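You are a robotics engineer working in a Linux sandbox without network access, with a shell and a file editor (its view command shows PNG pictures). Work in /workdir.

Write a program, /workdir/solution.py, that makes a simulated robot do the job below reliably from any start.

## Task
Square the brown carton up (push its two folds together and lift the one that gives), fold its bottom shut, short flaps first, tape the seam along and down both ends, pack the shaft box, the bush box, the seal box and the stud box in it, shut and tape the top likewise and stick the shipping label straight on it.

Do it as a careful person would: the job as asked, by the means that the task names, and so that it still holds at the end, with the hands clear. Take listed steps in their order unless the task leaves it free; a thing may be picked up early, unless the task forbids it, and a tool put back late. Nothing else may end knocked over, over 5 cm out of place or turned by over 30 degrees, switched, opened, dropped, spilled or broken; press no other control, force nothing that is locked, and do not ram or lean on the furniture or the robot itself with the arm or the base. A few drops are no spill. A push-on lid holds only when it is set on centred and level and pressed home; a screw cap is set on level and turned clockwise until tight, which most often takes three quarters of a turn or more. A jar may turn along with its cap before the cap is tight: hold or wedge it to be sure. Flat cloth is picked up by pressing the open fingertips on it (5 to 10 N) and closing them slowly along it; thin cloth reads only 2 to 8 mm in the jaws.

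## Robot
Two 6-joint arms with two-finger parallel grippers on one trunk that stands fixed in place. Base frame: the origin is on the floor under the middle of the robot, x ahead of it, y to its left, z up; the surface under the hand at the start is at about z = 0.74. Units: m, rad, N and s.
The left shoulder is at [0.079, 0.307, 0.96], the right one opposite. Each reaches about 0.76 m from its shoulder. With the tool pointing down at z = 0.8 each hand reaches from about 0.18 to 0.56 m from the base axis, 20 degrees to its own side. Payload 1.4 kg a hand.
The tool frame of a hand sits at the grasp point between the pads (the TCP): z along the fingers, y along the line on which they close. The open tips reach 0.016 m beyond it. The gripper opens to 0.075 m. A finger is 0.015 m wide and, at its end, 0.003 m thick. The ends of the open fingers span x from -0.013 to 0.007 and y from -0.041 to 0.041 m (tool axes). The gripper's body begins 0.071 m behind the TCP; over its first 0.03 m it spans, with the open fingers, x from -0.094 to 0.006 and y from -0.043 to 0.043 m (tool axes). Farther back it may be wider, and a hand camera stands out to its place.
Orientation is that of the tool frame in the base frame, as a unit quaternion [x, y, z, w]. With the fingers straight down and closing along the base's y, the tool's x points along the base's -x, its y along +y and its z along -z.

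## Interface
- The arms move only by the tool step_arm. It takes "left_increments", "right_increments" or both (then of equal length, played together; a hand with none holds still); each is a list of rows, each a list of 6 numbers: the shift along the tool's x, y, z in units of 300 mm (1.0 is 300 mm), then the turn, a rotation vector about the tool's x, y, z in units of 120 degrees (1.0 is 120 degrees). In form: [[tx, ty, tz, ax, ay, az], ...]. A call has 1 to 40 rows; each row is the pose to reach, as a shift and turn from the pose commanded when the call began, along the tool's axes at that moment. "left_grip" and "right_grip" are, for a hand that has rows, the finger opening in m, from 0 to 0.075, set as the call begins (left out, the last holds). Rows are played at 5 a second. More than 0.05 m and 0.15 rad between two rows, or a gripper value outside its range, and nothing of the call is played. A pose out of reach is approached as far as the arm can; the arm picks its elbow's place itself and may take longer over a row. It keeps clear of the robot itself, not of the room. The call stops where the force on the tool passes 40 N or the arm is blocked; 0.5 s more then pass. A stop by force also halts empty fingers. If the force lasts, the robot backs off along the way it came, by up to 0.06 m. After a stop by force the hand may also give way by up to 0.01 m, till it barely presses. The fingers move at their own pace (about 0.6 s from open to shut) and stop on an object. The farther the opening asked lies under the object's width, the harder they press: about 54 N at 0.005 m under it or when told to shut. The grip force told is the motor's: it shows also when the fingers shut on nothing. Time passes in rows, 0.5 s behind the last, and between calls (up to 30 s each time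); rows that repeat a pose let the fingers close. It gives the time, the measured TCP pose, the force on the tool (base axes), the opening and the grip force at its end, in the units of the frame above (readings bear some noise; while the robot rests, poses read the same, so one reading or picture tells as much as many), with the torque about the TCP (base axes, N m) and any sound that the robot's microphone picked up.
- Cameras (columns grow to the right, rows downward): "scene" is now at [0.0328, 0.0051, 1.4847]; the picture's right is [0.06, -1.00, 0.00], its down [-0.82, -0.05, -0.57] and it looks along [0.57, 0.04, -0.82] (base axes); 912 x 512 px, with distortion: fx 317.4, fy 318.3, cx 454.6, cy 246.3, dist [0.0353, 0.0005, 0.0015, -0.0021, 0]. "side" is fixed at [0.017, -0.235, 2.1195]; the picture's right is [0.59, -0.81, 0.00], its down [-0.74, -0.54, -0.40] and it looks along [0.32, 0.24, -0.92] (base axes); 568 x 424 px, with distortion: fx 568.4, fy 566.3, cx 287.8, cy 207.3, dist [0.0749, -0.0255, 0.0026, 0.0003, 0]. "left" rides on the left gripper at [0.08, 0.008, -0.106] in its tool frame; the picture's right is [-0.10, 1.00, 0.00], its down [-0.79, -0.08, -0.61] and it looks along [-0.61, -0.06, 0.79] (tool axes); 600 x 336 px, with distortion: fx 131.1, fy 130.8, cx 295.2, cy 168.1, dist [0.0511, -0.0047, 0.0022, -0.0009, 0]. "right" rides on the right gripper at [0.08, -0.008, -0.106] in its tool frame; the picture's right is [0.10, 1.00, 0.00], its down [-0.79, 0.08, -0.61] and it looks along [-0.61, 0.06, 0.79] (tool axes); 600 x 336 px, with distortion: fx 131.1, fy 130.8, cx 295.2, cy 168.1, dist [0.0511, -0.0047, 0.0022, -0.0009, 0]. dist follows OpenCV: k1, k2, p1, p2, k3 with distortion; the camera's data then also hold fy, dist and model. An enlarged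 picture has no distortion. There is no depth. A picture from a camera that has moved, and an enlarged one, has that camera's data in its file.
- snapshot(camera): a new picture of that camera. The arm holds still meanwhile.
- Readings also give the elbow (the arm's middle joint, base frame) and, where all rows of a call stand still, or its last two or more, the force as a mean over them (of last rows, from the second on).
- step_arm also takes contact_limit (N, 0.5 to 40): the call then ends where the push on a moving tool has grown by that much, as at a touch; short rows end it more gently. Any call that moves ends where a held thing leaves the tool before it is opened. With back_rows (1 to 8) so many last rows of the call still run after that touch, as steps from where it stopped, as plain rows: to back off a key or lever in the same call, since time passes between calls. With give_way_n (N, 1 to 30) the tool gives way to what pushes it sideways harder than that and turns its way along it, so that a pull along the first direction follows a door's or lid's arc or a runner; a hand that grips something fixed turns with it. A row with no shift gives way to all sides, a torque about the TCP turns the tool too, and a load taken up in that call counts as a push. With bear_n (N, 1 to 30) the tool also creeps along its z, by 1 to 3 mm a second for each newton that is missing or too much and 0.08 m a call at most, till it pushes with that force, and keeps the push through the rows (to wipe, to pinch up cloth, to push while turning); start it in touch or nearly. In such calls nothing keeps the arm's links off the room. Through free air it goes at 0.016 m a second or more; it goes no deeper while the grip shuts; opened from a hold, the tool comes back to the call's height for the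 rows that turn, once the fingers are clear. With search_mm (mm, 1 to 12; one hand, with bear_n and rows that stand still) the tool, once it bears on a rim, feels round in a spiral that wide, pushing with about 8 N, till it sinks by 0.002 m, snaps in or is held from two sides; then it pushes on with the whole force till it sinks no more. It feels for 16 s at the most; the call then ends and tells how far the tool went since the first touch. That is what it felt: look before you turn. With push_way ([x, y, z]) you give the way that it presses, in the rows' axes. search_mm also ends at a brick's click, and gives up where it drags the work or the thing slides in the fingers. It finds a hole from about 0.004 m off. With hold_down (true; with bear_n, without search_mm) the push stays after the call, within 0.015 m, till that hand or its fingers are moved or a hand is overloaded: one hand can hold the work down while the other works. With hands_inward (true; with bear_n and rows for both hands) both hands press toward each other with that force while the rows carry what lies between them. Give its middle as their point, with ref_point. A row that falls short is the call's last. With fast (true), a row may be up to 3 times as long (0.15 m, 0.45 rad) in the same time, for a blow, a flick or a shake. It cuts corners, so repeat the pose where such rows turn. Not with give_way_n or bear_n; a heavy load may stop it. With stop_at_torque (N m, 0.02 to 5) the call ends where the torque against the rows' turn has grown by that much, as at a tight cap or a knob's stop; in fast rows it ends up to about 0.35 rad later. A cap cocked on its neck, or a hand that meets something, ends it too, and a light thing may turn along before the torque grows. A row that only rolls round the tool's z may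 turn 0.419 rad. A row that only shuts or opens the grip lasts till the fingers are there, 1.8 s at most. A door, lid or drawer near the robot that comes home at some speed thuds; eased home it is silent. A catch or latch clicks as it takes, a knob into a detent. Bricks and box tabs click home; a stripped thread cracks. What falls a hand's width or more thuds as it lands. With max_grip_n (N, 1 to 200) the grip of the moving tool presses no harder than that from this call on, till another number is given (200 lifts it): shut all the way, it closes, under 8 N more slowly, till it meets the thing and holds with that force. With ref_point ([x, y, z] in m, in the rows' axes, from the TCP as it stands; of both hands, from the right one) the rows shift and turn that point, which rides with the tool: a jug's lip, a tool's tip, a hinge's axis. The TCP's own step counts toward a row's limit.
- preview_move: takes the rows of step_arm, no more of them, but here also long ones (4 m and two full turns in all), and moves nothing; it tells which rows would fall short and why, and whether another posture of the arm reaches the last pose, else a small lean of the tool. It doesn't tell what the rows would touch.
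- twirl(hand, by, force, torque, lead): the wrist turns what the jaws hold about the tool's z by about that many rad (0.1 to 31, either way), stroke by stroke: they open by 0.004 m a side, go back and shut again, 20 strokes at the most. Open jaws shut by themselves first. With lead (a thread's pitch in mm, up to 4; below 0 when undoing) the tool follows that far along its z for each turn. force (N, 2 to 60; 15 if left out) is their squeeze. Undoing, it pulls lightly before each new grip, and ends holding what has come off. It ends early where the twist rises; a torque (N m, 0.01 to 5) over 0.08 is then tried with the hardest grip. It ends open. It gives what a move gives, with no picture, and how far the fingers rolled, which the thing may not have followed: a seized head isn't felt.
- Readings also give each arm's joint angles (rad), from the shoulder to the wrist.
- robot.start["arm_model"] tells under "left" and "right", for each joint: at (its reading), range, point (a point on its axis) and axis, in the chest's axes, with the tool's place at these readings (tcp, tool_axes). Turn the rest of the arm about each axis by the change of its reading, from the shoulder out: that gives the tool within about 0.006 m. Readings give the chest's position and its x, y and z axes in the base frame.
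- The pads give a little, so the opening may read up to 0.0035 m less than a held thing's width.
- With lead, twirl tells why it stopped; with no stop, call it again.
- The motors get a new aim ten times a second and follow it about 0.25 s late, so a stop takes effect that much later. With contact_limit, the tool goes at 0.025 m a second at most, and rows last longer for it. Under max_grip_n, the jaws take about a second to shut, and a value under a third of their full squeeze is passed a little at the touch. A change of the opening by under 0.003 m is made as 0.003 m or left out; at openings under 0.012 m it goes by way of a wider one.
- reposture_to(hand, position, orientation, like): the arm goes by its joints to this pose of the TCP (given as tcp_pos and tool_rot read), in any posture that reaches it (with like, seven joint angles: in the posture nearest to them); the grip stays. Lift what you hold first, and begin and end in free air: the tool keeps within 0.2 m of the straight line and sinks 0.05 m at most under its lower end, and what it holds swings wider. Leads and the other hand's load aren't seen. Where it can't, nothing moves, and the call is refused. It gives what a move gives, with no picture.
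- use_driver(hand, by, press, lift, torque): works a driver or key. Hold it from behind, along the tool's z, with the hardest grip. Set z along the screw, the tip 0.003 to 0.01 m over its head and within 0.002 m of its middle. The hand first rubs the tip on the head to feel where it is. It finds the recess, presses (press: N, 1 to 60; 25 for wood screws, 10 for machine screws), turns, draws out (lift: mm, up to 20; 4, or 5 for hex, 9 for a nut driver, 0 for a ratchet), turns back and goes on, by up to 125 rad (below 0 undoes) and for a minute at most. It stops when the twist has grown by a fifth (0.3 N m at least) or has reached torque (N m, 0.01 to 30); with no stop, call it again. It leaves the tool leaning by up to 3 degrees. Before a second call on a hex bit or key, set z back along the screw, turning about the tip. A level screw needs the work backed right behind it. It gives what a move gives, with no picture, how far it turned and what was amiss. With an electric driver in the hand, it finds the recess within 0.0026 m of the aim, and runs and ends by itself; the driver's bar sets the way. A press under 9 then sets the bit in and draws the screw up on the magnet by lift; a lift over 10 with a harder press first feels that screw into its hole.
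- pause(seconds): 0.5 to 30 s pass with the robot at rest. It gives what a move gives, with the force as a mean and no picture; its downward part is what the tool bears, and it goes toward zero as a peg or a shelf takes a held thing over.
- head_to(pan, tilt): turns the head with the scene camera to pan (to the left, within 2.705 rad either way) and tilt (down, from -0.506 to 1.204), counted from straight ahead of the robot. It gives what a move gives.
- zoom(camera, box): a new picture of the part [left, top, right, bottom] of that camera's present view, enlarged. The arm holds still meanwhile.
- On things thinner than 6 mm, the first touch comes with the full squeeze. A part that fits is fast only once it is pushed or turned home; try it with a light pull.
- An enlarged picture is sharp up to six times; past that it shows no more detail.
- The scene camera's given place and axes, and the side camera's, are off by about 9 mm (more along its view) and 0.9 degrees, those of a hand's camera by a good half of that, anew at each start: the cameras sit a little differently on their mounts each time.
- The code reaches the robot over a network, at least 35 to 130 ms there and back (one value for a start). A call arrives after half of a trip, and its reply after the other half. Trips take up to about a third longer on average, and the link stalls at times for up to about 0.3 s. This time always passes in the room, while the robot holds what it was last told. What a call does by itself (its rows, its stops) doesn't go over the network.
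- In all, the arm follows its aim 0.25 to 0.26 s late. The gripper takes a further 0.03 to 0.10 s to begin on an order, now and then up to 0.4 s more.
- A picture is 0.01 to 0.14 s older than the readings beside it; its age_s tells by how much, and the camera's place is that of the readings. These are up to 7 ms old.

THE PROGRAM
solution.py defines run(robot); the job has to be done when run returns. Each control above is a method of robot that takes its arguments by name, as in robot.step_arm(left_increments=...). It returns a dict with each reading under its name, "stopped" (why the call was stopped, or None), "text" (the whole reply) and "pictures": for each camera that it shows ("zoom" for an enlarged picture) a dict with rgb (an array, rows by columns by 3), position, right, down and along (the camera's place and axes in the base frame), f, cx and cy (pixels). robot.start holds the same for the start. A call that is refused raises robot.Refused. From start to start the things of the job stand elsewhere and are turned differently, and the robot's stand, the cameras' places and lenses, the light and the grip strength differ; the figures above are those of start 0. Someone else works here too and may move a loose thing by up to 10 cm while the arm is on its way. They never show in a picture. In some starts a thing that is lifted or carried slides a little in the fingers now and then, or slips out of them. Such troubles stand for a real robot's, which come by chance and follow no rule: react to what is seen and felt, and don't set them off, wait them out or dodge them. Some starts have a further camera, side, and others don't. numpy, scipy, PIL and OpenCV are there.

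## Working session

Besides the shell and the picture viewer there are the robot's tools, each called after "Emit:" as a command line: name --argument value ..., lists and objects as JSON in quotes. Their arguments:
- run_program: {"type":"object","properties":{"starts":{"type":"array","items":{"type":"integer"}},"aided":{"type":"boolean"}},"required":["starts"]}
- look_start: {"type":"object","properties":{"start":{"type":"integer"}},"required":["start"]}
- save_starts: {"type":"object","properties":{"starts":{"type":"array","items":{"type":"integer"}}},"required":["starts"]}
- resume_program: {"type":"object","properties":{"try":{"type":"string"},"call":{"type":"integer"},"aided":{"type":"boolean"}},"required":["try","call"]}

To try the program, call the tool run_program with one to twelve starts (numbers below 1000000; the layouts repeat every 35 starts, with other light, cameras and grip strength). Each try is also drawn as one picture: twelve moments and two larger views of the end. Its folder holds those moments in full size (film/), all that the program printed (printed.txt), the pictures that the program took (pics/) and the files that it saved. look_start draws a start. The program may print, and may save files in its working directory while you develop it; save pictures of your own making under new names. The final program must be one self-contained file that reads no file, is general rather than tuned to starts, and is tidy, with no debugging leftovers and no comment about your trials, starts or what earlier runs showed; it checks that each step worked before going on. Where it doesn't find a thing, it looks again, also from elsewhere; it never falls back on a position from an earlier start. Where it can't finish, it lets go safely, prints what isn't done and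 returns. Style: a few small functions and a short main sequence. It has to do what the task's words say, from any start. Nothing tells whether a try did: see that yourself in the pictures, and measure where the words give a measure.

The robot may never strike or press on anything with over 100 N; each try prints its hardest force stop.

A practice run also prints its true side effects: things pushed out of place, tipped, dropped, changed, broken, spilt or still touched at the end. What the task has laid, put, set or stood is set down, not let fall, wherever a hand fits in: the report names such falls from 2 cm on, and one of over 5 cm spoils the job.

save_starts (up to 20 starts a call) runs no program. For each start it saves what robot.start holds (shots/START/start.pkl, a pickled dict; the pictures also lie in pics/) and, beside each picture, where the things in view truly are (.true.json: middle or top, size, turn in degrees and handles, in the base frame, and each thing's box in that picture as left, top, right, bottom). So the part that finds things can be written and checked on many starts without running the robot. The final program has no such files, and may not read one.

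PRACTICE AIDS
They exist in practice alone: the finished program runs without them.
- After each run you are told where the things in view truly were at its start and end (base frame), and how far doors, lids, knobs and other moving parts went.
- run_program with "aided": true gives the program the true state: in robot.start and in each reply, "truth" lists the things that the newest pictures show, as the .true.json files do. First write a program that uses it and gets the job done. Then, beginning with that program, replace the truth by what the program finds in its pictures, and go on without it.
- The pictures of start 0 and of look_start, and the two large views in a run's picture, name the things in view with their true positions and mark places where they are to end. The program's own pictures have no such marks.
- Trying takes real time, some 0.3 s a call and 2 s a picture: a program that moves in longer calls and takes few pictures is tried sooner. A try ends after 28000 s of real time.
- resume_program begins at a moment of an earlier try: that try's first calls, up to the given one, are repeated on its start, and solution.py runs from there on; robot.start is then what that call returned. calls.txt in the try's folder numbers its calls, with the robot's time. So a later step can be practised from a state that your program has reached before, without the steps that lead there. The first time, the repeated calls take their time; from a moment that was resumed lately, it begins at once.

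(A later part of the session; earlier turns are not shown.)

```bash
cd /workdir && sed -n 681,1000p src/e_job.py
```

```text
    stroke.sight()
    stroke.roll(0.113, 0.0125, -48, (0, -7), tries=2)
    stroke.roll(0.152, 0.018, -48, tries=3)
    stroke.roll(0.15, -0.013, -48, tries=3)
    stroke.touch(wall, -0.013, -48, (-7, 0))
    for up in (-0.04, -0.064):
        stroke.roll(wall, up, -48, (-7, 0), tries=2)
    stroke.roll(wall, -0.064, -20, (-5, 0))
    stroke.pull = np.zeros(3)
    stroke.roll(0.165, -0.055, -25, step=0.015)
    stroke.roll(0.17, 0.04, -35, step=0.02)
    rig.shift(left=0.05 * Z)
    rig.retire('left')
    log('taped', rig.heard.count('rip'), rig.heard.count('snap'), flaps(truth(rig)), tape_shot(rig, C, end))
    find_carton(rig, end + ' shut')


def slide_shut(rig, end, goal, serves):
    """Slides the taped carton toward the goal until its place serves."""
    for tries in range(4):
        C = find_carton(rig, end + ' shut')
        if serves(C, tries):
            return
        drag(rig, C, goal, CREASE[end] + 0.003, (0.08, -0.08))
    raise Trouble('the carton could not be slid into place')


def upend(rig):
    """Brings the carton, taped at the bottom, back to the station and stands it upright."""
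    park_gun(rig)
    goal = rig.places['station']
    slide_shut(rig, 'bottom', goal, lambda C, tries: turn_plan(rig, 2, C, goal)[0] > 0.002 - 0.002 * tries)
    turn_over(rig, 2, 'bottom shut', 'lying')
    turn_over(rig, 3, 'lying', 'top open')


# ---------------------------------------------------------------- the boxes

def box_grasp(name, azimuth, lean, along=0.0):
    return pose([along, 0, max(0.021, BOXES[name][2] - 0.016)], aim(azimuth, lean))


def work_space(rig):
    """The blocks that the carton will sweep and the balls of the left hand, as far as they come near the table."""
    F, S, A, B, T = (rig.places[name] for name in ('carton', 'squaring', 'station', 'bench', 'bottom taping'))
    blocks = [block(between(F, S, s), [-0.145, -0.3, 0], [0.145, 0.135, 0.2]) for s in (0, 0.5, 1)]
    blocks += [block(between(C, T, s), [-0.115, -0.15, 0], [0.115, 0.15, 0.2]) for s in (0, 0.5, 1) for C in (A, B)]
    blocks += [block(S, [-0.145, 0, 0], [0.145, 0.19, 0.2]), block(A, [-0.16, -0.15, 0], [0.16, 0.15, 0.2]),
               block(B, [0, -0.3, 0], [0.45, 0.17, 0.2])]
    poses = [at_fold(S, 'left', LEFT_FOLD + out * Y, lean) for out in (0, 0.03) for lean in (45, 62)]
    for number, start in ((1, S), (2, A), (3, A)):
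        roll = turn_plan(rig, number, start, A, tuple(BOXES))[1].get('left', -60)
        poses += [clamp(C, 'left', p, a + roll, out) for C, p, a in quarter_turn(number, start, A) for out in (0, 0.03)]
    balls = arm_balls('left', np.array([joints('left', T) for T in poses]), hand_balls(0.04)).reshape(-1, 4) + [0, 0, 0, 0.018]
    return blocks, balls[balls[:, 2] - balls[:, 3] < TABLE + 0.05]


def stands_clear(name, place, space):
    return clearance(balls_of(name, place)[None], *space)[0]


def box_grasps(rig, name, place, leans=(0, 15, -15, 30, 45), along=0.0, least=0.003):
    """Those of the grasps with these leans that the arm can make at this place of the box, the best first."""
    grasps = [pose(R=turn(Z, flip)) @ box_grasp(name, 0, lean, along) for lean in leans for flip in (0, 180)]
    opening = min(0.075, BOXES[name][1] + 0.03)
    rated = [(rig.rate('left', [moved(place @ G, up * Z) for up in (0.005, 0.065)], (name,), opening), G) for G in grasps]
    return [G for spare, G in sorted(rated, key=lambda pair: -min(pair[0], 0.008)) if spare > least]


def packing_grasps(rig, name, place, least=0.003):
    return box_grasps(rig, name, place, PACKING[name][2:3], PACKING[name][3], least)


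def is_free(rig, name, place, room):
    balls = balls_of(name, moved(place, 0.005 * Z))
    return on_table(rig, balls) > min(0.02, on_table(rig, balls_of(name, rig.places[name]))) and clearance(balls[None], rig.obstacles((name, 'table')))[0] > room


def carry_box(rig, name, space):
    """Takes a box to the nearest free place outside the space, if possible lying so that it can be packed from there."""
    B = rig.places[name]
    grasps = box_grasps(rig, name, B)
    places = spots(np.arange(0.2, 0.66, 0.025), np.arange(0.25, 0.74, 0.025), (0, -30, 30, -60, -90)) if grasps else []
    places = sorted((T for T in places if stands_clear(name, T, space) > 0.004), key=lambda T: gap(T, B)[0])
    for ready in (True, False):
        for place in places:
            if is_free(rig, name, place, 0.022) and (not ready or packing_grasps(rig, name, place, 0.007)):
                for G in grasps:
                    P = place @ pose(R=turn(Z, 180 * (G[0, 0] > 0)))
                    if rig.rate('left', [moved(P @ G, up * Z) for up in (0.005, 0.065)], (name,), 0.075) > 0.004:
                        if pick(rig, 'left', name, G, BOXES[name][1], 15):
                            set_down(rig, 'left', name, G, P)
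                        return True
    return False


def slide_box(rig, name, place, T):
    """Slides a box to the place with the fingertips, whose pose is T, on its top."""
    end = place @ np.linalg.inv(rig.places[name]) @ T
    rig.travel('left', moved(T, 0.025 * Z), 0)
    rig.track({'left': moved(T, 0.012 * Z)}, cap=3, tries=2)
    rig.lead['left'] = np.zeros(6)
    rig.move({'left': [T, pushing('left', T, -6 * Z)]}, 0.01)
    log('slide', (tip_of(end) - tip_of(T)), tip_of(T), T[:3, 2])
    for share in (0.2, 0.45, 0.7, 1, 1):
        rig.track({'left': rig.level('left', between(T, end, share))}, cap=5, step=0.012, push={'left': 2 * unit(tip_of(end) - tip_of(T)) - 6 * Z})
    rig.shift(left=0.05 * Z)


def pull_box(rig, name, space):
    """Slides a box that the jaws cannot take to where they can, or else out of the space."""
    B = rig.places[name]
    away = unit((B[:3, 3] - shoulder('left')) * [1, 1, 0])
    azimuth = np.degrees(np.arctan2(away[1], away[0]))
    near = (0.013 - np.array(BOXES[name]) / 2) * np.clip(2 * away @ B[:3, :3], -1, 1)
    touches = [tip(put(B, share * near + BOXES[name][2] * Z) + 0.005 * away * (roll == 0), aim(azimuth + skew, lean, roll=roll))
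               for share in (0, 0.5, 1) for roll in (0, 90, -90) for skew in (0, -25, 25) for lean in (15, 25, 31, 37, 0, -12)]
    T = best(touches, lambda T: min(0.008, rig.rate('left', [moved(T, up * Z) for up in (0.005, 0.025)], (name,))), -1)
    places = [moved(B, -distance * turn(Z, way) @ away) for distance in (0.04, 0.07, 0.1, 0.14) for way in (0, -25, 25, -50, 50, -75, 75, -100, 100, -140, 140, 180)]
    places = [P for P in places if rig.rate('left', moved(T, 0.01 * Z), (name,)) > -0.004 and all(is_free(rig, name, between(B, P, s), 0.012 * s - 0.004) for s in (0.3, 0.6, 1))
              and rig.rate('left', moved(P @ np.linalg.inv(B) @ T, 0.01 * Z), (name,)) > 0.004]
    for serves in (lambda P: stands_clear(name, P, space) > 0.01 and packing_grasps(rig, name, P, 0.008),
                   lambda P: box_grasps(rig, name, P, least=0.008) and not box_grasps(rig, name, B),
                   lambda P: stands_clear(name, P, space) > 0.015 > stands_clear(name, B, space)):
        place = next(filter(serves, places), None)
        if place is not None:
            slide_box(rig, name, place, T)
            return True
    return False


def shift_box(rig, name, space):
    """Moves a box out of the space and within reach, or else a neighbour that hinders this."""
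    if carry_box(rig, name, space) or pull_box(rig, name, space):
        return
    B = rig.places[name]
    around = space[0] + [block(flat(*B[:2, 3], 0), [-0.19, -0.1, 0], [0.1, 0.1, 0.1])], space[1]
    neighbours = [other for other in BOXES if other != name and other in rig.blocks and stands_clear(other, rig.places[other], (around[0][-1:], None)) < 0]
    if not any(way(rig, other, around) for way in (carry_box, pull_box) for other in neighbours):
        raise Trouble(f'the {name} cannot be moved')


def clear_boxes(rig, zone, space):
    """Moves the boxes that stand in the zone to outside the space."""
    for _ in range(9):
        in_the_way = [name for name in BOXES if stands_clear(name, find_box(rig, name), zone) < -0.004]
        if not in_the_way:
            return
        shift_box(rig, min(in_the_way, key=lambda name: (not box_grasps(rig, name, rig.places[name]), -BOXES[name][2])), space)
    raise Trouble('the boxes could not be moved out of the way')


def place_flat(rig):
    """Slides the flat carton to where it can be squared, and moves the boxes out of the way."""
    goal = rig.places['squaring'] @ pose(-RUN_UP)
    least = min(0.004, rate_squaring(rig, rig.places['squaring'], rig.places['station']) - 0.001)
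    for tries in range(4):
        C, space = find_carton(rig, 'flat'), work_space(rig)
        if gap(C, goal)[0] < 0.025 + 0.005 * tries and rate_squaring(rig, C @ pose(RUN_UP), rig.places['station']) > least - 0.003 * tries ** 2:
            clear_boxes(rig, space, space)
            return find_carton(rig, 'flat')
        clear_boxes(rig, (space[0][:3], None), space)
        drag(rig, C, goal, 0.01, (0.04, -0.2))
        rig.retire('right')
    raise Trouble('the flat carton could not be slid into place')


# For each box: its place across and along the carton, the hand's lean and where along the box it grips.
PACKING = {'shaft box': (0.035, -0.062, 32, -0.004), 'bush box': (-0.036, -0.074, 32, -0.012),
           'seal box': (0.035, 0.022, -8, 0.006), 'stud box': (-0.036, 0.012, -5, 0.014)}


def take_box(rig, name):
    for _ in range(6):
        grasps = packing_grasps(rig, name, find_box(rig, name))
        if not grasps:
            shift_box(rig, name, ([block(rig.places['carton'], [-0.11, -0.3, 0], [0.11, 0.16, 0.2])], None))
        elif pick(rig, 'left', name, grasps[0], BOXES[name][1], 15):
            return
    raise Trouble(f'the {name} could not be taken')


def inside(C, name, x, y, z, side, pitch=0):
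    """The left hand that holds a box at this place in the carton, tilted across and along it."""
    return C @ pose([x, y, z], turn(Y, -side) @ turn(X, -pitch) @ turn(Z, -90)) @ box_grasp(name, 0, *PACKING[name][2:])


def pack(rig, name):
    """Lowers the box into the carton, tilted as far as the arm's reach asks for."""
    across, along, lean, _ = PACKING[name]
    rig.retire('right')
    C = on_bench(rig, 'top')
    take_box(rig, name)
    above, pitch = (along + 0.01, 0) if lean > 0 else (along - 0.01, 20)

    def tilted(x, y, z, pitch=0):
        return best([inside(C, name, x, y, z, side, pitch) for side in (0, 8, 15, 22)], lambda T: min(0.2, margin('left', T)), -0.1)

    way = [tilted(0, above, 0.215, pitch), tilted(0, above, 0.14, pitch / 2), tilted(across / 3, above, 0.075), tilted(across, above, 0.045)]
    rig.travel('left', way[0], step=0.03)
    rig.track({'left': way + [tilted(across, along, 0.018)]}, cap=6)
    rig.move({'left': moved(rig.told['left'], -0.013 * Z)}, 0.006)
    release(rig, 'left', name, C @ flat(across, along, -90, 0.007), 0.012)
    del rig.blocks[name]
    rig.insist({'left': [tilted(across, along, 0.05)] + way[2::-1]}, 0.025)
    find_packed(rig, C, name)


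# ---------------------------------------------------------------- the label

def label_grasp(pitch, skew, roll, along=-0.042, up=0.0):
    """The jaws above and below the label's free end, in the label's frame."""
    return tip([along, 0, up], turn(Y, pitch) @ turn(Z, skew) @ aim(0, 90, roll=roll))


def under_label(pitch, skew, roll):
    """The open jaws with the lower fingertip under the label's free end."""
    p = np.radians(pitch)
    return label_grasp(pitch, skew, roll, -0.042 + 0.02 * np.sin(p), 0.02 * np.cos(p) - 0.015 * np.tan(p) - 0.006)


def label_places(C):
    return [C @ flat(side * 0.045, 0, way, CREASE['top'] + 0.0035) for side in (-1, 1) for way in (90, -90)]


def label_plan(rig, places):
    """Cost, pitch, skew and roll for taking the label, and its place, the pitch and the left hand's aim for sticking it."""
    plans = [(999,)]
    for skew in range(-45, 46, 15):
        for roll in (90, -90):
            def reaches(pitch):
                T = rig.places['label'] @ under_label(pitch, skew, roll)
                return rig.rate('right', [T, backed(T, 0.035), moved(T, 0.06 * Z)], ('feeder',), 0.04) > 0.005

            pitch = next(filter(reaches, range(10, 56, 5)), None)
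            for P in places if pitch else ():
                for slope in (30, 40):
                    T = P @ label_grasp(slope, skew, roll, up=0.008)
                    if rig.rate('right', [T, moved(T, 0.07 * Z), moved(T, -0.04 * P[:3, 0])], ('carton',), 0.01) > 0.008:
                        right = arm_balls('right', joints('right', T), hand_balls(0))[0]
                        for R in (aim(azimuth, lean) for azimuth in (-40, -70, -10) for lean in (25, 45)):
                            presses = [tip(put(P, [x, 0, 0.02]), R) for x in (0.045, 0.01, -0.045)]
                            balls = arm_balls('left', np.array([joints('left', press) for press in presses[:2]]), hand_balls(0))
                            if rig.rate('left', presses, ('carton',)) > 0.008 and clearance(balls, [], right).min() > 0.015:
                                plans.append((max(pitch, 20) + 0.2 * abs(skew) + 0.3 * slope, pitch, skew, roll, P, slope, R))
                                break
    plans.sort(key=lambda plan: plan[0])
    return next(plan for plan in plans if len(plan) == 1 or rig.allows('right', backed(rig.places['label'] @ under_label(*plan[1:4]), 0.04)))


def take_label(rig, pitch, skew, roll):
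    F = find_label(rig)
    T = F @ under_label(pitch, skew, roll)
    feeder = rig.blocks['feeder']
    rig.blocks['feeder'] = [block(F, [-0.03, -0.06, -0.075], [0.085, 0.06, 0])]
    rig.travel('right', backed(T, 0.04), 0.04)
    rig.track({'right': [backed(T, 0.03), T]}, cap=3, step=0.008)
    p = np.radians(pitch)
    T = moved(rig.told['right'], 0.015 * np.tan(p) * Z)
    rig.move({'right': T}, 0.008)
    rig.move({'right': moved(T, -0.02 * np.sin(p) * F[:3, 0])}, 0.005, grip={'right': 0}, wait=5, max_grip_n=30)
    rig.move({'right': moved(rig.told['right'], 0.1 * Z)}, 0.012)
    rig.blocks['feeder'] = feeder


def press_label(rig, P, R, places):
    """Presses the label on with the left fingertip, spot by spot; the fingertip stays on the last."""
    rows = []
    for x in places:
        T = tip(put(P, [x, 0, 0]), R)
        rows += [moved(T, 0.015 * Z), T, pushing('left', T, -6 * Z), pushing('left', T, -6.1 * Z), T, moved(T, 0.015 * Z)]
    rig.move({'left': rows[:-2]}, 0.012)


def stick_label(rig, places=None):
    cost, pitch, skew, roll, P, slope, R = label_plan(rig, places or label_places(find_carton(rig, 'top shut')))
    log('label plan', cost, pitch, skew, roll, P[:3, 3], yaw_of(P), slope)
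    take_label(rig, pitch, skew, roll)
    aimed = P
    rig.load['right'] = np.array([[0, 0, 0.04, 0.035]])
    rig.travel('right', P @ label_grasp(slope, skew, roll, up=0.09), step=0.025)
    rig.load['right'] = NOTHING
    for _ in range(4):
        rig.track({'right': [aimed @ label_grasp(slope, skew, roll, up=up) for up in (0.05, 0.012)]}, cap=3, step=0.01)
        lies = find_held_label(rig, P)
        log('label lies', lies[:2, 3] - P[:2, 3], wrap(yaw_of(lies) - yaw_of(P)))
        if gap(lies, P)[0] < 0.005 and gap(lies, P)[1] < 0.025:
            break
        aimed = P @ np.linalg.inv(lies) @ aimed
        rig.move({'right': moved(rig.told['right'], 0.04 * Z)})
    rig.travel('left', tip(put(P, [0.045, 0, 0.03]), R), 0)
    press_label(rig, lies, R, (0.045, 0.025, 0.008))
    rig.grip('right', 0.012)
    rig.move({'right': [moved(rig.told['right'], 0.004 * Z - 0.04 * P[:3, 0]), moved(rig.told['right'], 0.05 * Z - 0.06 * P[:3, 0])]}, 0.008)
    rig.retire('right')
    rig.shift(left=0.015 * Z)
    press_label(rig, lies, R, (-0.012, -0.03, -0.047))
    rig.shift(left=0.05 * Z)
    rig.retire('left')
    lies = find_held_label(rig, P)
    log('label ends', lies[:2, 3] - P[:2, 3], wrap(yaw_of(lies) - yaw_of(P)))


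STEPS = (
    ('looking over the table', survey),
    ('readying the tape gun', ready_gun),
    ('clearing the table', lambda rig: (choose_places(rig), place_flat(rig))),
    ('squaring the carton', square_up),
    ('turning it bottom up', lambda rig: turn_over(rig, 1, 'lying', 'bottom open')),
    ('folding the short bottom flaps', lambda rig: fold_short_flaps(rig, 'bottom')),
    ('folding the long bottom flaps', lambda rig: fold_long_flaps(rig, 'bottom')),
    ('taping the bottom', lambda rig: tape(rig, 'bottom')),
    ('turning it upright', upend),
    *((f'packing the {name}', lambda rig, name=name: pack(rig, name)) for name in BOXES),
    ('folding the short top flaps', lambda rig: fold_short_flaps(rig, 'top')),
    ('folding the long top flaps', lambda rig: fold_long_flaps(rig, 'top')),
    ('taping the top', lambda rig: tape(rig, 'top')),
    ('putting the tape gun back', return_gun),
    ('sticking the label on', stick_label),
)
```

```bash
cd /workdir && cat dev/aid.py dev/debug.py dev/dry.py dev/lib.py dev/ed.py dev/x_fetch.py build.py
```

```text
# ---- aided perception
def truth(rig, snap=True, at=None, radius=0.2):
    seen = rig.__dict__.setdefault('seen', {})
    t = {x['name'].replace('brown carton ', ''): x for x in rig.now.get('truth', [])}
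    if any('wall' in k for k in t):
        for k in [k for k in seen if 'wall' in k]: del seen[k]
    seen.update(t)
    return seen
_plain = Rig.call
def _keeping(self, name, **k):
    truth(self); r = _plain(self, name, **k); truth(self); return r
Rig.call = _keeping
def true_tube(t):
    est = []
    for k in ('left wall', 'right wall', 'back wall'):
        if k not in t: continue
        x = t[k]; c = np.array(x['centre']); a = unit(x['axis']); d = c - x['pivot']; d = unit(d - (d @ a) * a)
        if k == 'back wall': s = 180 - x['now']; l = d; w = turn(a, s - 180) @ l; c = c - 0.087 * w
        else: s = x['now']; w = d if k == 'right wall' else -d; l = turn(a, 180 - s) @ w; c = c + 0.122 * l * (1 if k == 'right wall' else -1)
        est.append(np.r_[c, a, l, w, s])
    if not est: return None
    e = np.mean(est, 0); return dict(c=e[:3], a=unit(e[3:6]), l=unit(e[6:9]), w=unit(e[9:12]), s=e[12])
def need(rig, test, at=None, radius=0.2):
    for n in range(2):
        t = truth(rig, True, at, radius)
        if test(t): return t
        rig.retire()
    raise Trouble('not seen')
def true_pose(x): return flat(*x['centre'][:2], x['yaw'], x['foot_top_z'][0])
def survey(rig):
    rig.blocks['table'] = [block(pose(), [0.15, -1, 0.6], [1.2, 1, 0.82])]
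    truth(rig, False); rig.retire()
    for pan, tilt in ((0.7, 1.2), (-0.7, 1.2), (0, 0.65), (0, 1.2), (0, 1.05)):
        rig.call('head_to', pan=pan, tilt=tilt); look(rig); keep_case(rig, f'head {pan} {tilt}', rig.wide)
        if (pan, tilt) == (0, 1.2):
            for k, p in enumerate(([0.16, 0.41], [0.16, -0.41], [-0.03, 0], [-0.07, 0.41], [-0.07, -0.41])): case(rig, f'plate{k}', np.r_[p, 0.89], 0.09)
    find_table(rig, View(rig.now['pictures']['scene']))
    t = rig.seen
    lb = t['shipping label']; F = flat(*lb['centre'][:2], lb['yaw'] + 90) @ pose([0.026, 0, 0]); note(rig, 'feeder', F); find_label(rig)
    rig.places['gun home'] = find_gun(rig); find_carton(rig, 'flat')
    for name in BOXES: find_box(rig, name)
def find_gun(rig):
    t = truth(rig, True, rig.places['gun'][:3, 3] if 'gun' in rig.places else rig.seen['red tape gun']['centre'], 0.08)
    case(rig, 'gun', t['red tape gun']['centre'], 0.18); log('gun', t['red tape gun']['centre'], t['red tape gun']['yaw'], t['red tape gun']['tilt'])
    return note(rig, 'gun', true_pose(t['red tape gun'])) if 'red tape gun' in t else rig.places['gun']
def find_box(rig, name):
    t = truth(rig, True, rig.places[name][:3, 3] if name in rig.places else rig.seen[name]['centre'], 0.1)
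    if name in t:
        log(name, t[name]['centre'], t[name]['yaw'], t[name]['tilt'])
        if np.linalg.norm(np.subtract(t[name]['centre'], rig.__dict__.setdefault('boxed', {}).get(name, 0))) > 0.004: case(rig, name, t[name]['centre'], 0.13); rig.boxed[name] = t[name]['centre']
    return note(rig, name, true_pose(t[name])) if name in t else rig.places[name]
def flaps(t): return ' '.join(f"{''.join(w[0] for w in k.split())}={x['now']:.0f}" for k, x in sorted(t.items()) if 'now' in x and abs(x['now']) > 2)
def find_carton(rig, shape):
    t = need(rig, true_tube, rig.places['carton'][:3, 3] + 0.07 * Z if 'carton' in rig.places else None); f = true_tube(t); yaw = np.degrees(np.arctan2(-f['l'][0], f['l'][1]))
    C = flat(*f['c'][:2], yaw)
    if shape == 'flat': C = C @ pose([0, 0.087, 0])
    case(rig, shape, C[:3, 3] + 0.08 * Z, 0.25)
    log('carton', shape, C[:2, 3], round(f['c'][2], 3), round(yaw, 1), flaps(t))
    end = shape.split()[0]; upright = abs(f['a'][2]) > 0.97
    if shape != 'flat' and (abs(f['s'] - 90) > 14 or upright != (shape != 'lying')): raise Trouble('carton in a wrong state')
    if end in CREASE:
        a = find_flaps(rig, C, end)
        if abs(f['c'][2] - TABLE - CREASE[end] + DEPTH) > 0.012: raise Trouble('carton at a wrong height')
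        if min(a['far'], a['near']) < {'open': -20, 'ajar': 30, 'shut': 80}[shape.split()[1]]: raise Trouble('flaps wrong')
    return note(rig, 'carton', C, shape)
def find_flaps(rig, C, end):
    t = truth(rig); out = {}
    for k, x in t.items():
        if k.endswith(end + ' flap'):
            p = put(np.linalg.inv(C), x['pivot'])
            if p[2] > 0.05: out[('left' if p[1] > 0 else 'right') if k[0] in 'lr' else ('far' if p[0] > 0 else 'near')] = x['now']
    return {k: out.get(k, 0) for k in ('left', 'right', 'far', 'near')}
def find_packed(rig, C, name):
    case(rig, 'packed', put(C, 0.05 * Z), 0.2); t = truth(rig)
    for n in BOXES: log('  in', n, put(np.linalg.inv(C), t[n]['centre']), round(wrap(t[n]['yaw'] - yaw_of(C), 180)), t[n]['tilt'])
def find_shear(rig, C):
    f = true_tube(truth(rig))
    if f and f['s'] > 35 and inspect.stack(0)[1].function == 'square_up': case(rig, 'shear', f['c'], 0.25)
    return round(f['s'], 1) if f else -1
def true_gun(rig):
    G = rig.at('right') @ np.linalg.inv(TAPING_GRASP)
    x = truth(rig, True, put(G, ROLLER), 0.1).get('red tape gun')
    if not x: return None
    c = put(G, [0, 0, 0.029]); h = put(G, [-0.0935, -0.0168, 0.029])
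    R = Rotation.align_vectors([np.subtract(x['handles'][0], x['centre']), G[:3, 2]], [h - c, G[:3, 2]], weights=[100, 0.001])[0].as_matrix()
    return np.array(x['centre']) + R @ (put(G, ROLLER) - c), put(G, ROLLER)
def find_roller(rig, guess):
    case(rig, 'roller', guess, 0.11); p = true_gun(rig)[0]; ray = unit(p - rig.wide['position'])
    return axes(ray, Z).T[:2], p
def turn_report(rig, stage):
    f = true_tube(truth(rig)); C, p, a = stage
    return f and (put(np.linalg.inv(C), f['c']), round(f['s']), 'axis', C[:3, :3].T @ f['a'], [put(np.linalg.inv(C), tip_of(rig.at(h))) - p for h in HANDS])
def tape_shot(rig, C, end): case(rig, 'taped', put(C, CREASE[end] * Z), 0.17)
def roller_report(rig, C, end):
    g = true_gun(rig); t = truth(rig, False); f = true_tube(t)
    if g is None: return ''
    mm = lambda p: ((put(np.linalg.inv(C), p) - (CREASE[end] + 0.0035) * Z) * 1000).round().astype(int).tolist()
    return f"true {mm(g[0])} read {mm(g[1])} box {mm(f['c'])[:2] if f else ''}"
def case(rig, name, point, radius):
    look(rig, np.asarray(point, float), radius)
    keep_case(rig, name, rig.now['pictures']['zoom'])
def keep_case(rig, name, picture):
    with open('cases.pk', 'ab') as f: pickle.dump((name, rig.n, picture, dict(rig.seen), {h: (rig.at(h), rig.opening(h)) for h in HANDS}), f)
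def find_label(rig):
    x = truth(rig)['shipping label']; case(rig, 'feeder', x['centre'], 0.12); rig.places['label'] = flat(*x['centre'][:2], x['yaw'] + 90, 0.815); return rig.places['label']
def find_held_label(rig, P):
    case(rig, 'label', P[:3, 3], 0.13); x = truth(rig)['shipping label']; log('label', x['centre'], x['yaw'], x['tilt'], x['foot_top_z']); return flat(*x['centre'][:2], x['yaw'] + 90, P[2, 3])

import inspect
SNAP = {'slide_box', 'bend', 'Stroke', 'roll', 'hold_down', 'pack', 'take_label', 'press_label'}
_traced = Rig.call
def _trace(self, name, **k):
    r = _traced(self, name, **k)
    if name not in ('step_arm', 'pause'): return r
    who = [f.function for f in inspect.stack(0)[1:12] if f.function not in ('call', 'play', 'move', '<lambda>', '<genexpr>', 'run', '<module>')]
    t = {x['name'].replace('brown carton ', ''): x for x in r.get('truth', [])}; f = true_tube(t) or true_tube(self.seen)
    C = flat(*f['c'][:2], np.degrees(np.arctan2(-f['l'][0], f['l'][1]))) if f else pose()
    mm = lambda p: np.round(np.asarray(p) * 1000).astype(int).tolist()
    hands = ' '.join(f"{h[0].upper()}{mm(put(np.linalg.inv(C), tip_of(self.at(h))))}F{np.round(C[:3, :3].T @ self.force(h)).astype(int).tolist()}o{1000 * self.opening(h):.0f}" for h in HANDS if h + '_increments' in k or name == 'pause')
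    things = ' '.join(f"{n[:4]}{mm(t[n]['centre'])}/{t[n]['yaw']:.0f}/{t[n]['tilt']}" for n in (*BOXES, 'shipping label', 'red tape gun') if n in t and np.linalg.norm(np.subtract(t[n]['centre'], self.__dict__.setdefault('was', {}).get(n, 0))) > 0.0015 and not self.was.update({n: t[n]['centre']}))
    print(self.n, f"{r['time']:.0f}", '<'.join(who[:3]), f"C{mm(f['c']) if f else ''}/{yaw_of(C):.0f}/{np.degrees(np.arccos(min(1, abs(f['a'][2])))) if f else 0:.0f}", flaps({a: b for a, b in t.items() if a[:2] != 'le' or 'flap' in a if a[:7] != 'right w'}), hands, things, r.get('heard') or '', (r['stopped'] or '')[:70], file=open('t.txt', 'a'))
    if SNAP & set(who[:3]) and 'travel' not in who and self.n - getattr(self, 'snapped', 0) > 2:
        hand = 'right' if 'roll' in who or 'take_label' in who else 'left'
        point = tip_of(self.at(hand)) if {'slide_box', 'take_label', 'press_label'} & set(who) else put(C, [0, 0, f['c'][2] - TABLE + 0.05])
        keep = self.now.get('truth'); case(self, 'snap', point, 0.2); self.snapped = self.n
    return r
Rig.call = _trace


# ---- development only
import pickle, time, traceback
from PIL import Image
np.set_printoptions(precision=3, suppress=True, linewidth=200)
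T0 = time.time()
def log(*a): print(*a, file=open('o.txt', 'a'))
def shot(rig, name, camera='scene'):
    Image.fromarray(rig.call('snapshot', camera=camera)['pictures'][camera]['rgb']).save(name + '.png')
_call = Rig.call
def call(self, name, **k):
    self.n = getattr(self, 'n', 0) + 1; r = _call(self, name, **k)
    short = [v for a, v in r.items() if 'out of reach' in a]
    if r.get('stopped') or short: log('  STOP', self.n, str(r['stopped'])[:100], [x[:100] for x in short])
    return r
Rig.call = call
def run(robot):
    global STEPS
    rig = Rig(robot); states = {}
    if 'choose' in globals(): STEPS = choose(rig) or STEPS
    if FROM:
        states = {k: v for k, v in pickle.load(open(f'/workdir/runs/{FROM}/steps.pk', 'rb')).items() if k <= FIRST}
        state = pickle.loads(states[FIRST]); state['now'].update(rig.now); rig.__dict__.update(state)
    def keep(i):
        states[i] = pickle.dumps({**{k: v for k, v in rig.__dict__.items() if k != 'robot'}, 'now': {k: v for k, v in rig.now.items() if k not in ('pictures', 'text')}})
        pickle.dump(states, open('steps.pk', 'wb'))
    for i, (name, step) in list(enumerate(STEPS))[FIRST:LAST + 1]:
        keep(i); log(f'== {i} {name}: call {getattr(rig, "n", 0)} t {rig.now["time"]:.0f} cpu {time.process_time():.0f} real {time.time() - T0:.0f}')
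        try: step(rig)
        except Exception:
            log(traceback.format_exc()[-900:]); shot(rig, 'fail'); return
    keep(i + 1); log(f'== {i + 1} end: call {rig.n} t {rig.now["time"]:.0f} real {time.time() - T0:.0f}')
    if 'extra' in globals(): extra(rig)
IDS = {0: (0.715, 0.474), 1: (0.628, 0.256), 2: (0.681, 0.296), 3: (0.618, 0.419), 4: (0.514, 0.372), 5: (0.657, 0.217), 6: (0.479, 0.432), 7: (0.678, 0.203), 8: (0.653, 0.43), 9: (0.573, 0.331), 10: (0.731, 0.395), 11: (0.6, 0.187), 12: (0.474, 0.52), 13: (0.656, 0.513), 14: (0.576, 0.382), 15: (0.595, 0.473), 16: (0.575, 0.201), 17: (0.651, 0.368), 18: (0.563, 0.183), 19: (0.605, 0.214), 20: (0.662, 0.332), 21: (0.704, 0.321), 22: (0.412, 0.265), 23: (0.738, 0.358), 24: (0.559, 0.278), 25: (0.53, 0.38), 26: (0.72, 0.479), 27: (0.393, 0.534), 28: (0.616, 0.397), 29: (0.576, 0.41), 30: (0.654, 0.459), 31: (0.648, 0.315), 32: (0.541, 0.229), 33: (0.555, 0.318), 34: (0.573, 0.582)}
def layout(rig):
    c = truth(rig)['shaft box']['centre'][:2]; return min(IDS, key=lambda s: np.hypot(*np.subtract(IDS[s], c)))
"""dry.py [noise] layouts... : runs the job on an ideal robot and reports reach and clearance."""
import sys, time, traceback, inspect
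exec(open('/workdir/dev/lib.py').read())
exec('def true_tube' + open('/workdir/dev/aid.py').read().split('def true_tube')[1].split('def need')[0])
def true_pose(x): return flat(*x['centre'][:2], x['yaw'], x['foot_top_z'][0])
def show(T): return f'({T[0,3]:.2f},{T[1,3]:.2f},{yaw_of(T):.0f})'
LAY = pickle.load(open('/workdir/dev/layouts.pk', 'rb'))
class Robot:
    def __init__(s, start):
        s.start = start; s.T = {h: pose(start[h + '_tcp_pos'], Rotation.from_quat(start[h + '_tool_rot']).as_matrix()) for h in HANDS}
        s.open = {h: 0.075 for h in HANDS}; s.t = 0; s.width = 0; s.worst = {}; s.cpu = time.process_time()
    def reply(s):
        r = {'stopped': None, 'time': s.t}
        for h in HANDS: r.update({h + '_tcp_pos': s.T[h][:3, 3], h + '_tool_rot': Rotation.from_matrix(s.T[h][:3, :3]).as_quat(), h + '_opening': s.open[h]})
        return r
    def flag(s, what, v):
        who = [f.function for f in inspect.stack(0)[2:9] if f.function not in ('call', 'play', 'move', 'step_arm', 'track', 'shift', '<lambda>', 'grip', 'wrapped')][:2]
        k = (what, '<'.join(who)); s.worst[k] = min(v, s.worst.get(k, 9))
    def step_arm(s, **a):
        rows = {}
        for h in HANDS:
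            if h + '_grip' in a: s.open[h] = max(a[h + '_grip'], s.width if a[h + '_grip'] == 0 else 0)
            if h + '_increments' not in a: continue
            inc = np.array(a[h + '_increments']); P = [s.T[h] @ pose(r[:3] * 0.3, Rotation.from_rotvec(r[3:] * np.radians(120)).as_matrix()) for r in inc]
            if any(d > 0.05 or g > 0.15 for d, g in map(gap, [s.T[h]] + P, P)): s.flag('STEP', -1)
            rows[h] = P; s.T[h] = P[-1]; n = len(P)
        balls = {}
        for h in HANDS:
            q = np.array([joints(h, T) for T in rows.get(h, [s.T[h]])]); balls[h] = arm_balls(h, q, s.rig.riding(h, s.open[h]))
            if h not in rows: continue
            m = np.minimum(q - LOW, HIGH - q).min(0)
            if m.min() < -0.03: s.flag(f'{h[0]} joint{m.argmin() + 1}', m.min())
            for name, bl in [('body', BODY)] + list(s.rig.blocks.items()):
                if name in ('carton', 'table') or name == s.target: continue
                c = clearance(balls[h], bl).min()
                if c < (-0.006 if name == 'body' else -0.002): s.flag(f'{h[0]} {name}', c)
        c = min(clearance(balls['left'][min(i, len(balls['left']) - 1)][None], [], balls['right'][min(i, len(balls['right']) - 1)])[0] for i in range(0, n, 2))
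        if c < 0.005: s.flag('arms', c)
        s.t += n / 5 + 0.6; return s.reply()
    def pause(s, seconds): s.t += seconds; return s.reply()
    def head_to(s, **a): s.t += 1; return s.reply()
def jitter(T, d, a): return pose(T[:3, 3] + NOISE * np.r_[RNG.uniform(-d, d, 2), 0], turn(Z, NOISE * RNG.uniform(-a, a)) @ T[:3, :3])
def find_gun(rig): return note(rig, 'gun', rig.places['gun'])
def find_box(rig, name): return note(rig, name, rig.places[name])
def find_carton(rig, shape): return note(rig, 'carton', rig.places['carton'], shape)
def find_shear(rig, C): return rig.shear
def find_roller(rig, guess): return None
def find_packed(*a): pass
def find_flaps(rig, C, end): return dict(rig.__dict__.setdefault('bent', {}).get(end, dict(left=0, right=0, far=0, near=0)))
def _bent(rig, on, spans, *a):
    who = inspect.stack(0)[2]; end = who.frame.f_locals['end']; a = find_flaps(rig, None, end)
    a.update(dict(far=50, near=50) if 'long' in who.function else dict(near=40) if on.__name__ == 'trap' else dict(left=90, right=90)); rig.bent[end] = a
def turn_report(*a): pass
def tape_shot(*a): pass
def flaps(*a): pass
def truth(*a): pass
Rig.anchor = lambda s, h: s.adrift.discard(h)
Rig.allows = lambda *a: True
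def span(rig): rig.sp = getattr(rig, 'sp', 1) - 0.002; return rig.sp
def roller_report(*a): return ''
def find_label(rig): return rig.places['label']
def find_held_label(rig, P): return P
def wrap_fn(name, before=None, after=None):
    f = globals()[name]
    def wrapped(rig, *a, **k):
        if before: before(rig, *a)
        r = f(rig, *a, **k)
        if after: after(rig, *a)
        return r
    globals()[name] = wrapped
def _p(rig, hand, name, grasp, width, *a): rig.robot.width = width; rig.robot.target = name; rig.robot.count[name] = rig.robot.count.get(name, 0) + 1
wrap_fn('pick', _p, lambda rig, *a: setattr(rig.robot, 'width', 0))
def _d(rig, start, goal, *a):
    rig.robot.count['drag'] = rig.robot.count.get('drag', 0) + 1; rig.places['carton'] = jitter(goal, 0.015, 3)
wrap_fn('drag', None, _d)
wrap_fn('turn_over', None, lambda rig, *a: rig.places.update(carton=jitter(rig.places['carton'], 0.008, 3)))
wrap_fn('bend', None, _bent)
Stroke.touch = lambda s, *a: s.roll(*a)
wrap_fn('crack_open', None, lambda rig, *a: setattr(rig, 'shear', 45))
wrap_fn('lift_fold', None, lambda rig, C, angles: setattr(rig, 'shear', min(90, angles[-1])))
wrap_fn('fold_short_flaps', None, lambda rig, *a: rig.places.update(carton=jitter(rig.places['carton'], 0.015, 3)))
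if 'slide_box' in globals():
    def _s(rig, name, place, *a): os.environ.get('V') and print(' slide', name, show(rig.places[name]), show(place)); rig.robot.count['slide'] = rig.robot.count.get('slide', 0) + 1; note(rig, name, jitter(place, 0.01, 8))
    wrap_fn('slide_box', lambda rig, name, *a: setattr(rig.robot, 'target', name), _s)
wrap_fn('swing_poses_', None) if 0 else 0
wrap_fn('swing_to', lambda rig, *a: rig.robot.count.update(swing=rig.robot.count.get('swing', 0) + 1))
wrap_fn('take_label', lambda rig, *a: setattr(rig.robot, 'target', 'feeder'))
def setup(s):
    start = pickle.load(open(f'/workdir/shots/{s}/start.pkl', 'rb')); robot = Robot(start); rig = robot.rig = Rig(robot); robot.target = None; robot.count = {}
    t = {k.replace('brown carton ', ''): v for k, v in LAY[s].items()}
    fs = glob.glob(f'/workdir/runs/064_start{s}/data.pk')
    if fs: T, d = pickle.load(open(fs[0], 'rb')); t.update({k.replace('brown carton ', ''): v for k, v in T.items()}); find_table(rig, View(d['wide']))
    else:
        near, right, left, foot, a, b = TABLES[s]
        rig.table = block(pose(), [near, right, -2], [near + 0.7, left, 0]); rig.blocks['table'] = [block(pose(), [near - 0.02, right, 0.6], [1.2, left, TABLE])]
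        rig.blocks['leaflet'] = [block(pose([foot - 0.005, 0, TABLE], turn(Y, 12)), [0, a - 0.01, 0], [0.12, b + 0.01, 0.29])]
    lb = t['shipping label']; rig.places['label'] = flat(*lb['centre'][:2], lb['yaw'] + 90, 0.815); note(rig, 'feeder', flat(*lb['centre'][:2], lb['yaw'] + 90) @ pose([0.026, 0, 0]))
    f = true_tube(t); C = note(rig, 'carton', flat(*f['c'][:2], np.degrees(np.arctan2(-f['l'][0], f['l'][1]))) @ pose([0, 0.087, 0]), 'flat')
    rig.places['gun home'] = note(rig, 'gun', true_pose(t['red tape gun']) if 'red tape gun' in t else flat(lb['centre'][0] + 0.05, lb['centre'][1] + 0.17, 0))
    for b in BOXES: note(rig, b, true_pose(t[b]))
    rig.retire(); rig.shear = 0
    return rig
TABLES = pickle.load(open('/workdir/dev/tables.pk', 'rb'))
import os
log = lambda *a: a[0] == 'no way' and print(*a)
if os.environ.get('NOLEAD'): STIFFNESS = STIFFNESS * 1000
if __name__ == '__main__':
    NOISE = float(sys.argv[1]); last = int(sys.argv[2])
    for s in map(int, sys.argv[3:]) if sys.argv[3:] else range(35):
        RNG = np.random.default_rng(s); t0 = time.process_time(); rig = setup(s); err = ''
        for i, (name, step) in list(enumerate(STEPS))[1:last + 1]:
            rig.robot.target = None
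            try: step(rig)
            except Trouble as e: err = f'FAIL {i} {e} @' + '<'.join(f.name for f in traceback.extract_tb(e.__traceback__)[::-1][:4] if f.name != 'wrapped'); break
        R = rig.robot
        print(s, f't {R.t:.0f} cpu {time.process_time() - t0:.0f}', {k[:4]: v for k, v in R.count.items()}, *(show(rig.places[k]) for k in ('squaring', 'station', 'bench', 'bottom taping') if k in rig.places), err,
              '; '.join(f'{k[0]} {v:.3f} {k[1]}' for k, v in R.worst.items()), flush=True)
import glob, json, pickle, sys
import numpy as np
from PIL import Image
for f in sorted(glob.glob('/workdir/src/*.py')):
    if 'e_job' in f and 'survey' not in globals(): survey=None
    exec(open(f).read())
np.set_printoptions(precision=3, suppress=True, linewidth=200)
log=print
def pic(f):
    c=json.load(open(f[:-4]+'.json')); c['rgb']=np.array(Image.open(f).convert('RGB')); return c
class Fake(Rig):
    def __init__(s):
        s.blocks={}; s.places={}; s.load={h:np.zeros((0,4)) for h in HANDS}; s.now={'left_opening':0.075,'right_opening':0.075}
K, B, T, S, J = (f'/workdir/src/{n}.py' for n in ('a_kin', 'b_rig', 'c_things', 'd_see', 'e_job'))
def sub(f, a, b):
    s = open(f).read(); assert s.count(a) == 1, (a, s.count(a)); open(f, 'w').write(s.replace(a, b))
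def cut(f, start, stop, new=''):
    s = open(f).read(); assert s.count(start) == 1, (start, s.count(start)); i = s.index(start); k = s.index(stop, i + len(start)) if stop else len(s)
    open(f, 'w').write(s[:i] + new + s[k:])

def fetch(rig):
    choose_places(rig); place_flat(rig)
    for name in BOXES:
        try:
            for _ in range(4):
                if packing_grasps(rig, name, find_box(rig, name)): break
                shift_box(rig, name, work_space(rig))
            else: log('FETCH FAILED', name)
        except Trouble as e: log('FETCH', name, e)
def choose(rig):
    if layout(rig) in (0, 1, 10, 13, 23, 26, 5): return STEPS[:2] + (('fetch', fetch),) + STEPS[3:]
"""build.py final | [aid] [RUN FIRST] [to LAST] [+file]"""
import sys, glob, pickle, re
a = sys.argv[1:]
parts = sorted(glob.glob('/workdir/src/*.py'))
text = lambda fs: ''.join(open(f).read() for f in fs)
if a == ['final']:
    s = re.sub(r'^ *log\(.*\n', '', text(parts), flags=re.M)
else:
    extra = [x[1:] for x in a if x[0] == '+']; a = [x for x in a if x[0] != '+']
    aid = 'aid' in a; a = [x for x in a if x != 'aid']; last = 99
    if 'to' in a: last = int(a[a.index('to') + 1]); a = a[:a.index('to')]
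    run = (a[0] if '_' in a[0] else glob.glob(f'/workdir/runs/{int(a[0]):03d}_*')[0].split('/')[-1]) if a else None; first = int(a[1]) if a else 0
    k = next(i for i, f in enumerate(parts) if 'e_job' in f)
    s = text(parts[:k] + ['/workdir/dev/aid.py'] * aid + parts[k:] + ['/workdir/dev/debug.py'] + extra) + f'FROM, FIRST, LAST = {run!r}, {first}, min({last}, len(STEPS) - 1)\n'
    if run: print(run, 'call', pickle.loads(pickle.load(open(f'/workdir/runs/{run}/steps.pk', 'rb'))[first])['n'])
open('/workdir/solution.py', 'w').write(s); compile(s, 'solution.py', 'exec')
```

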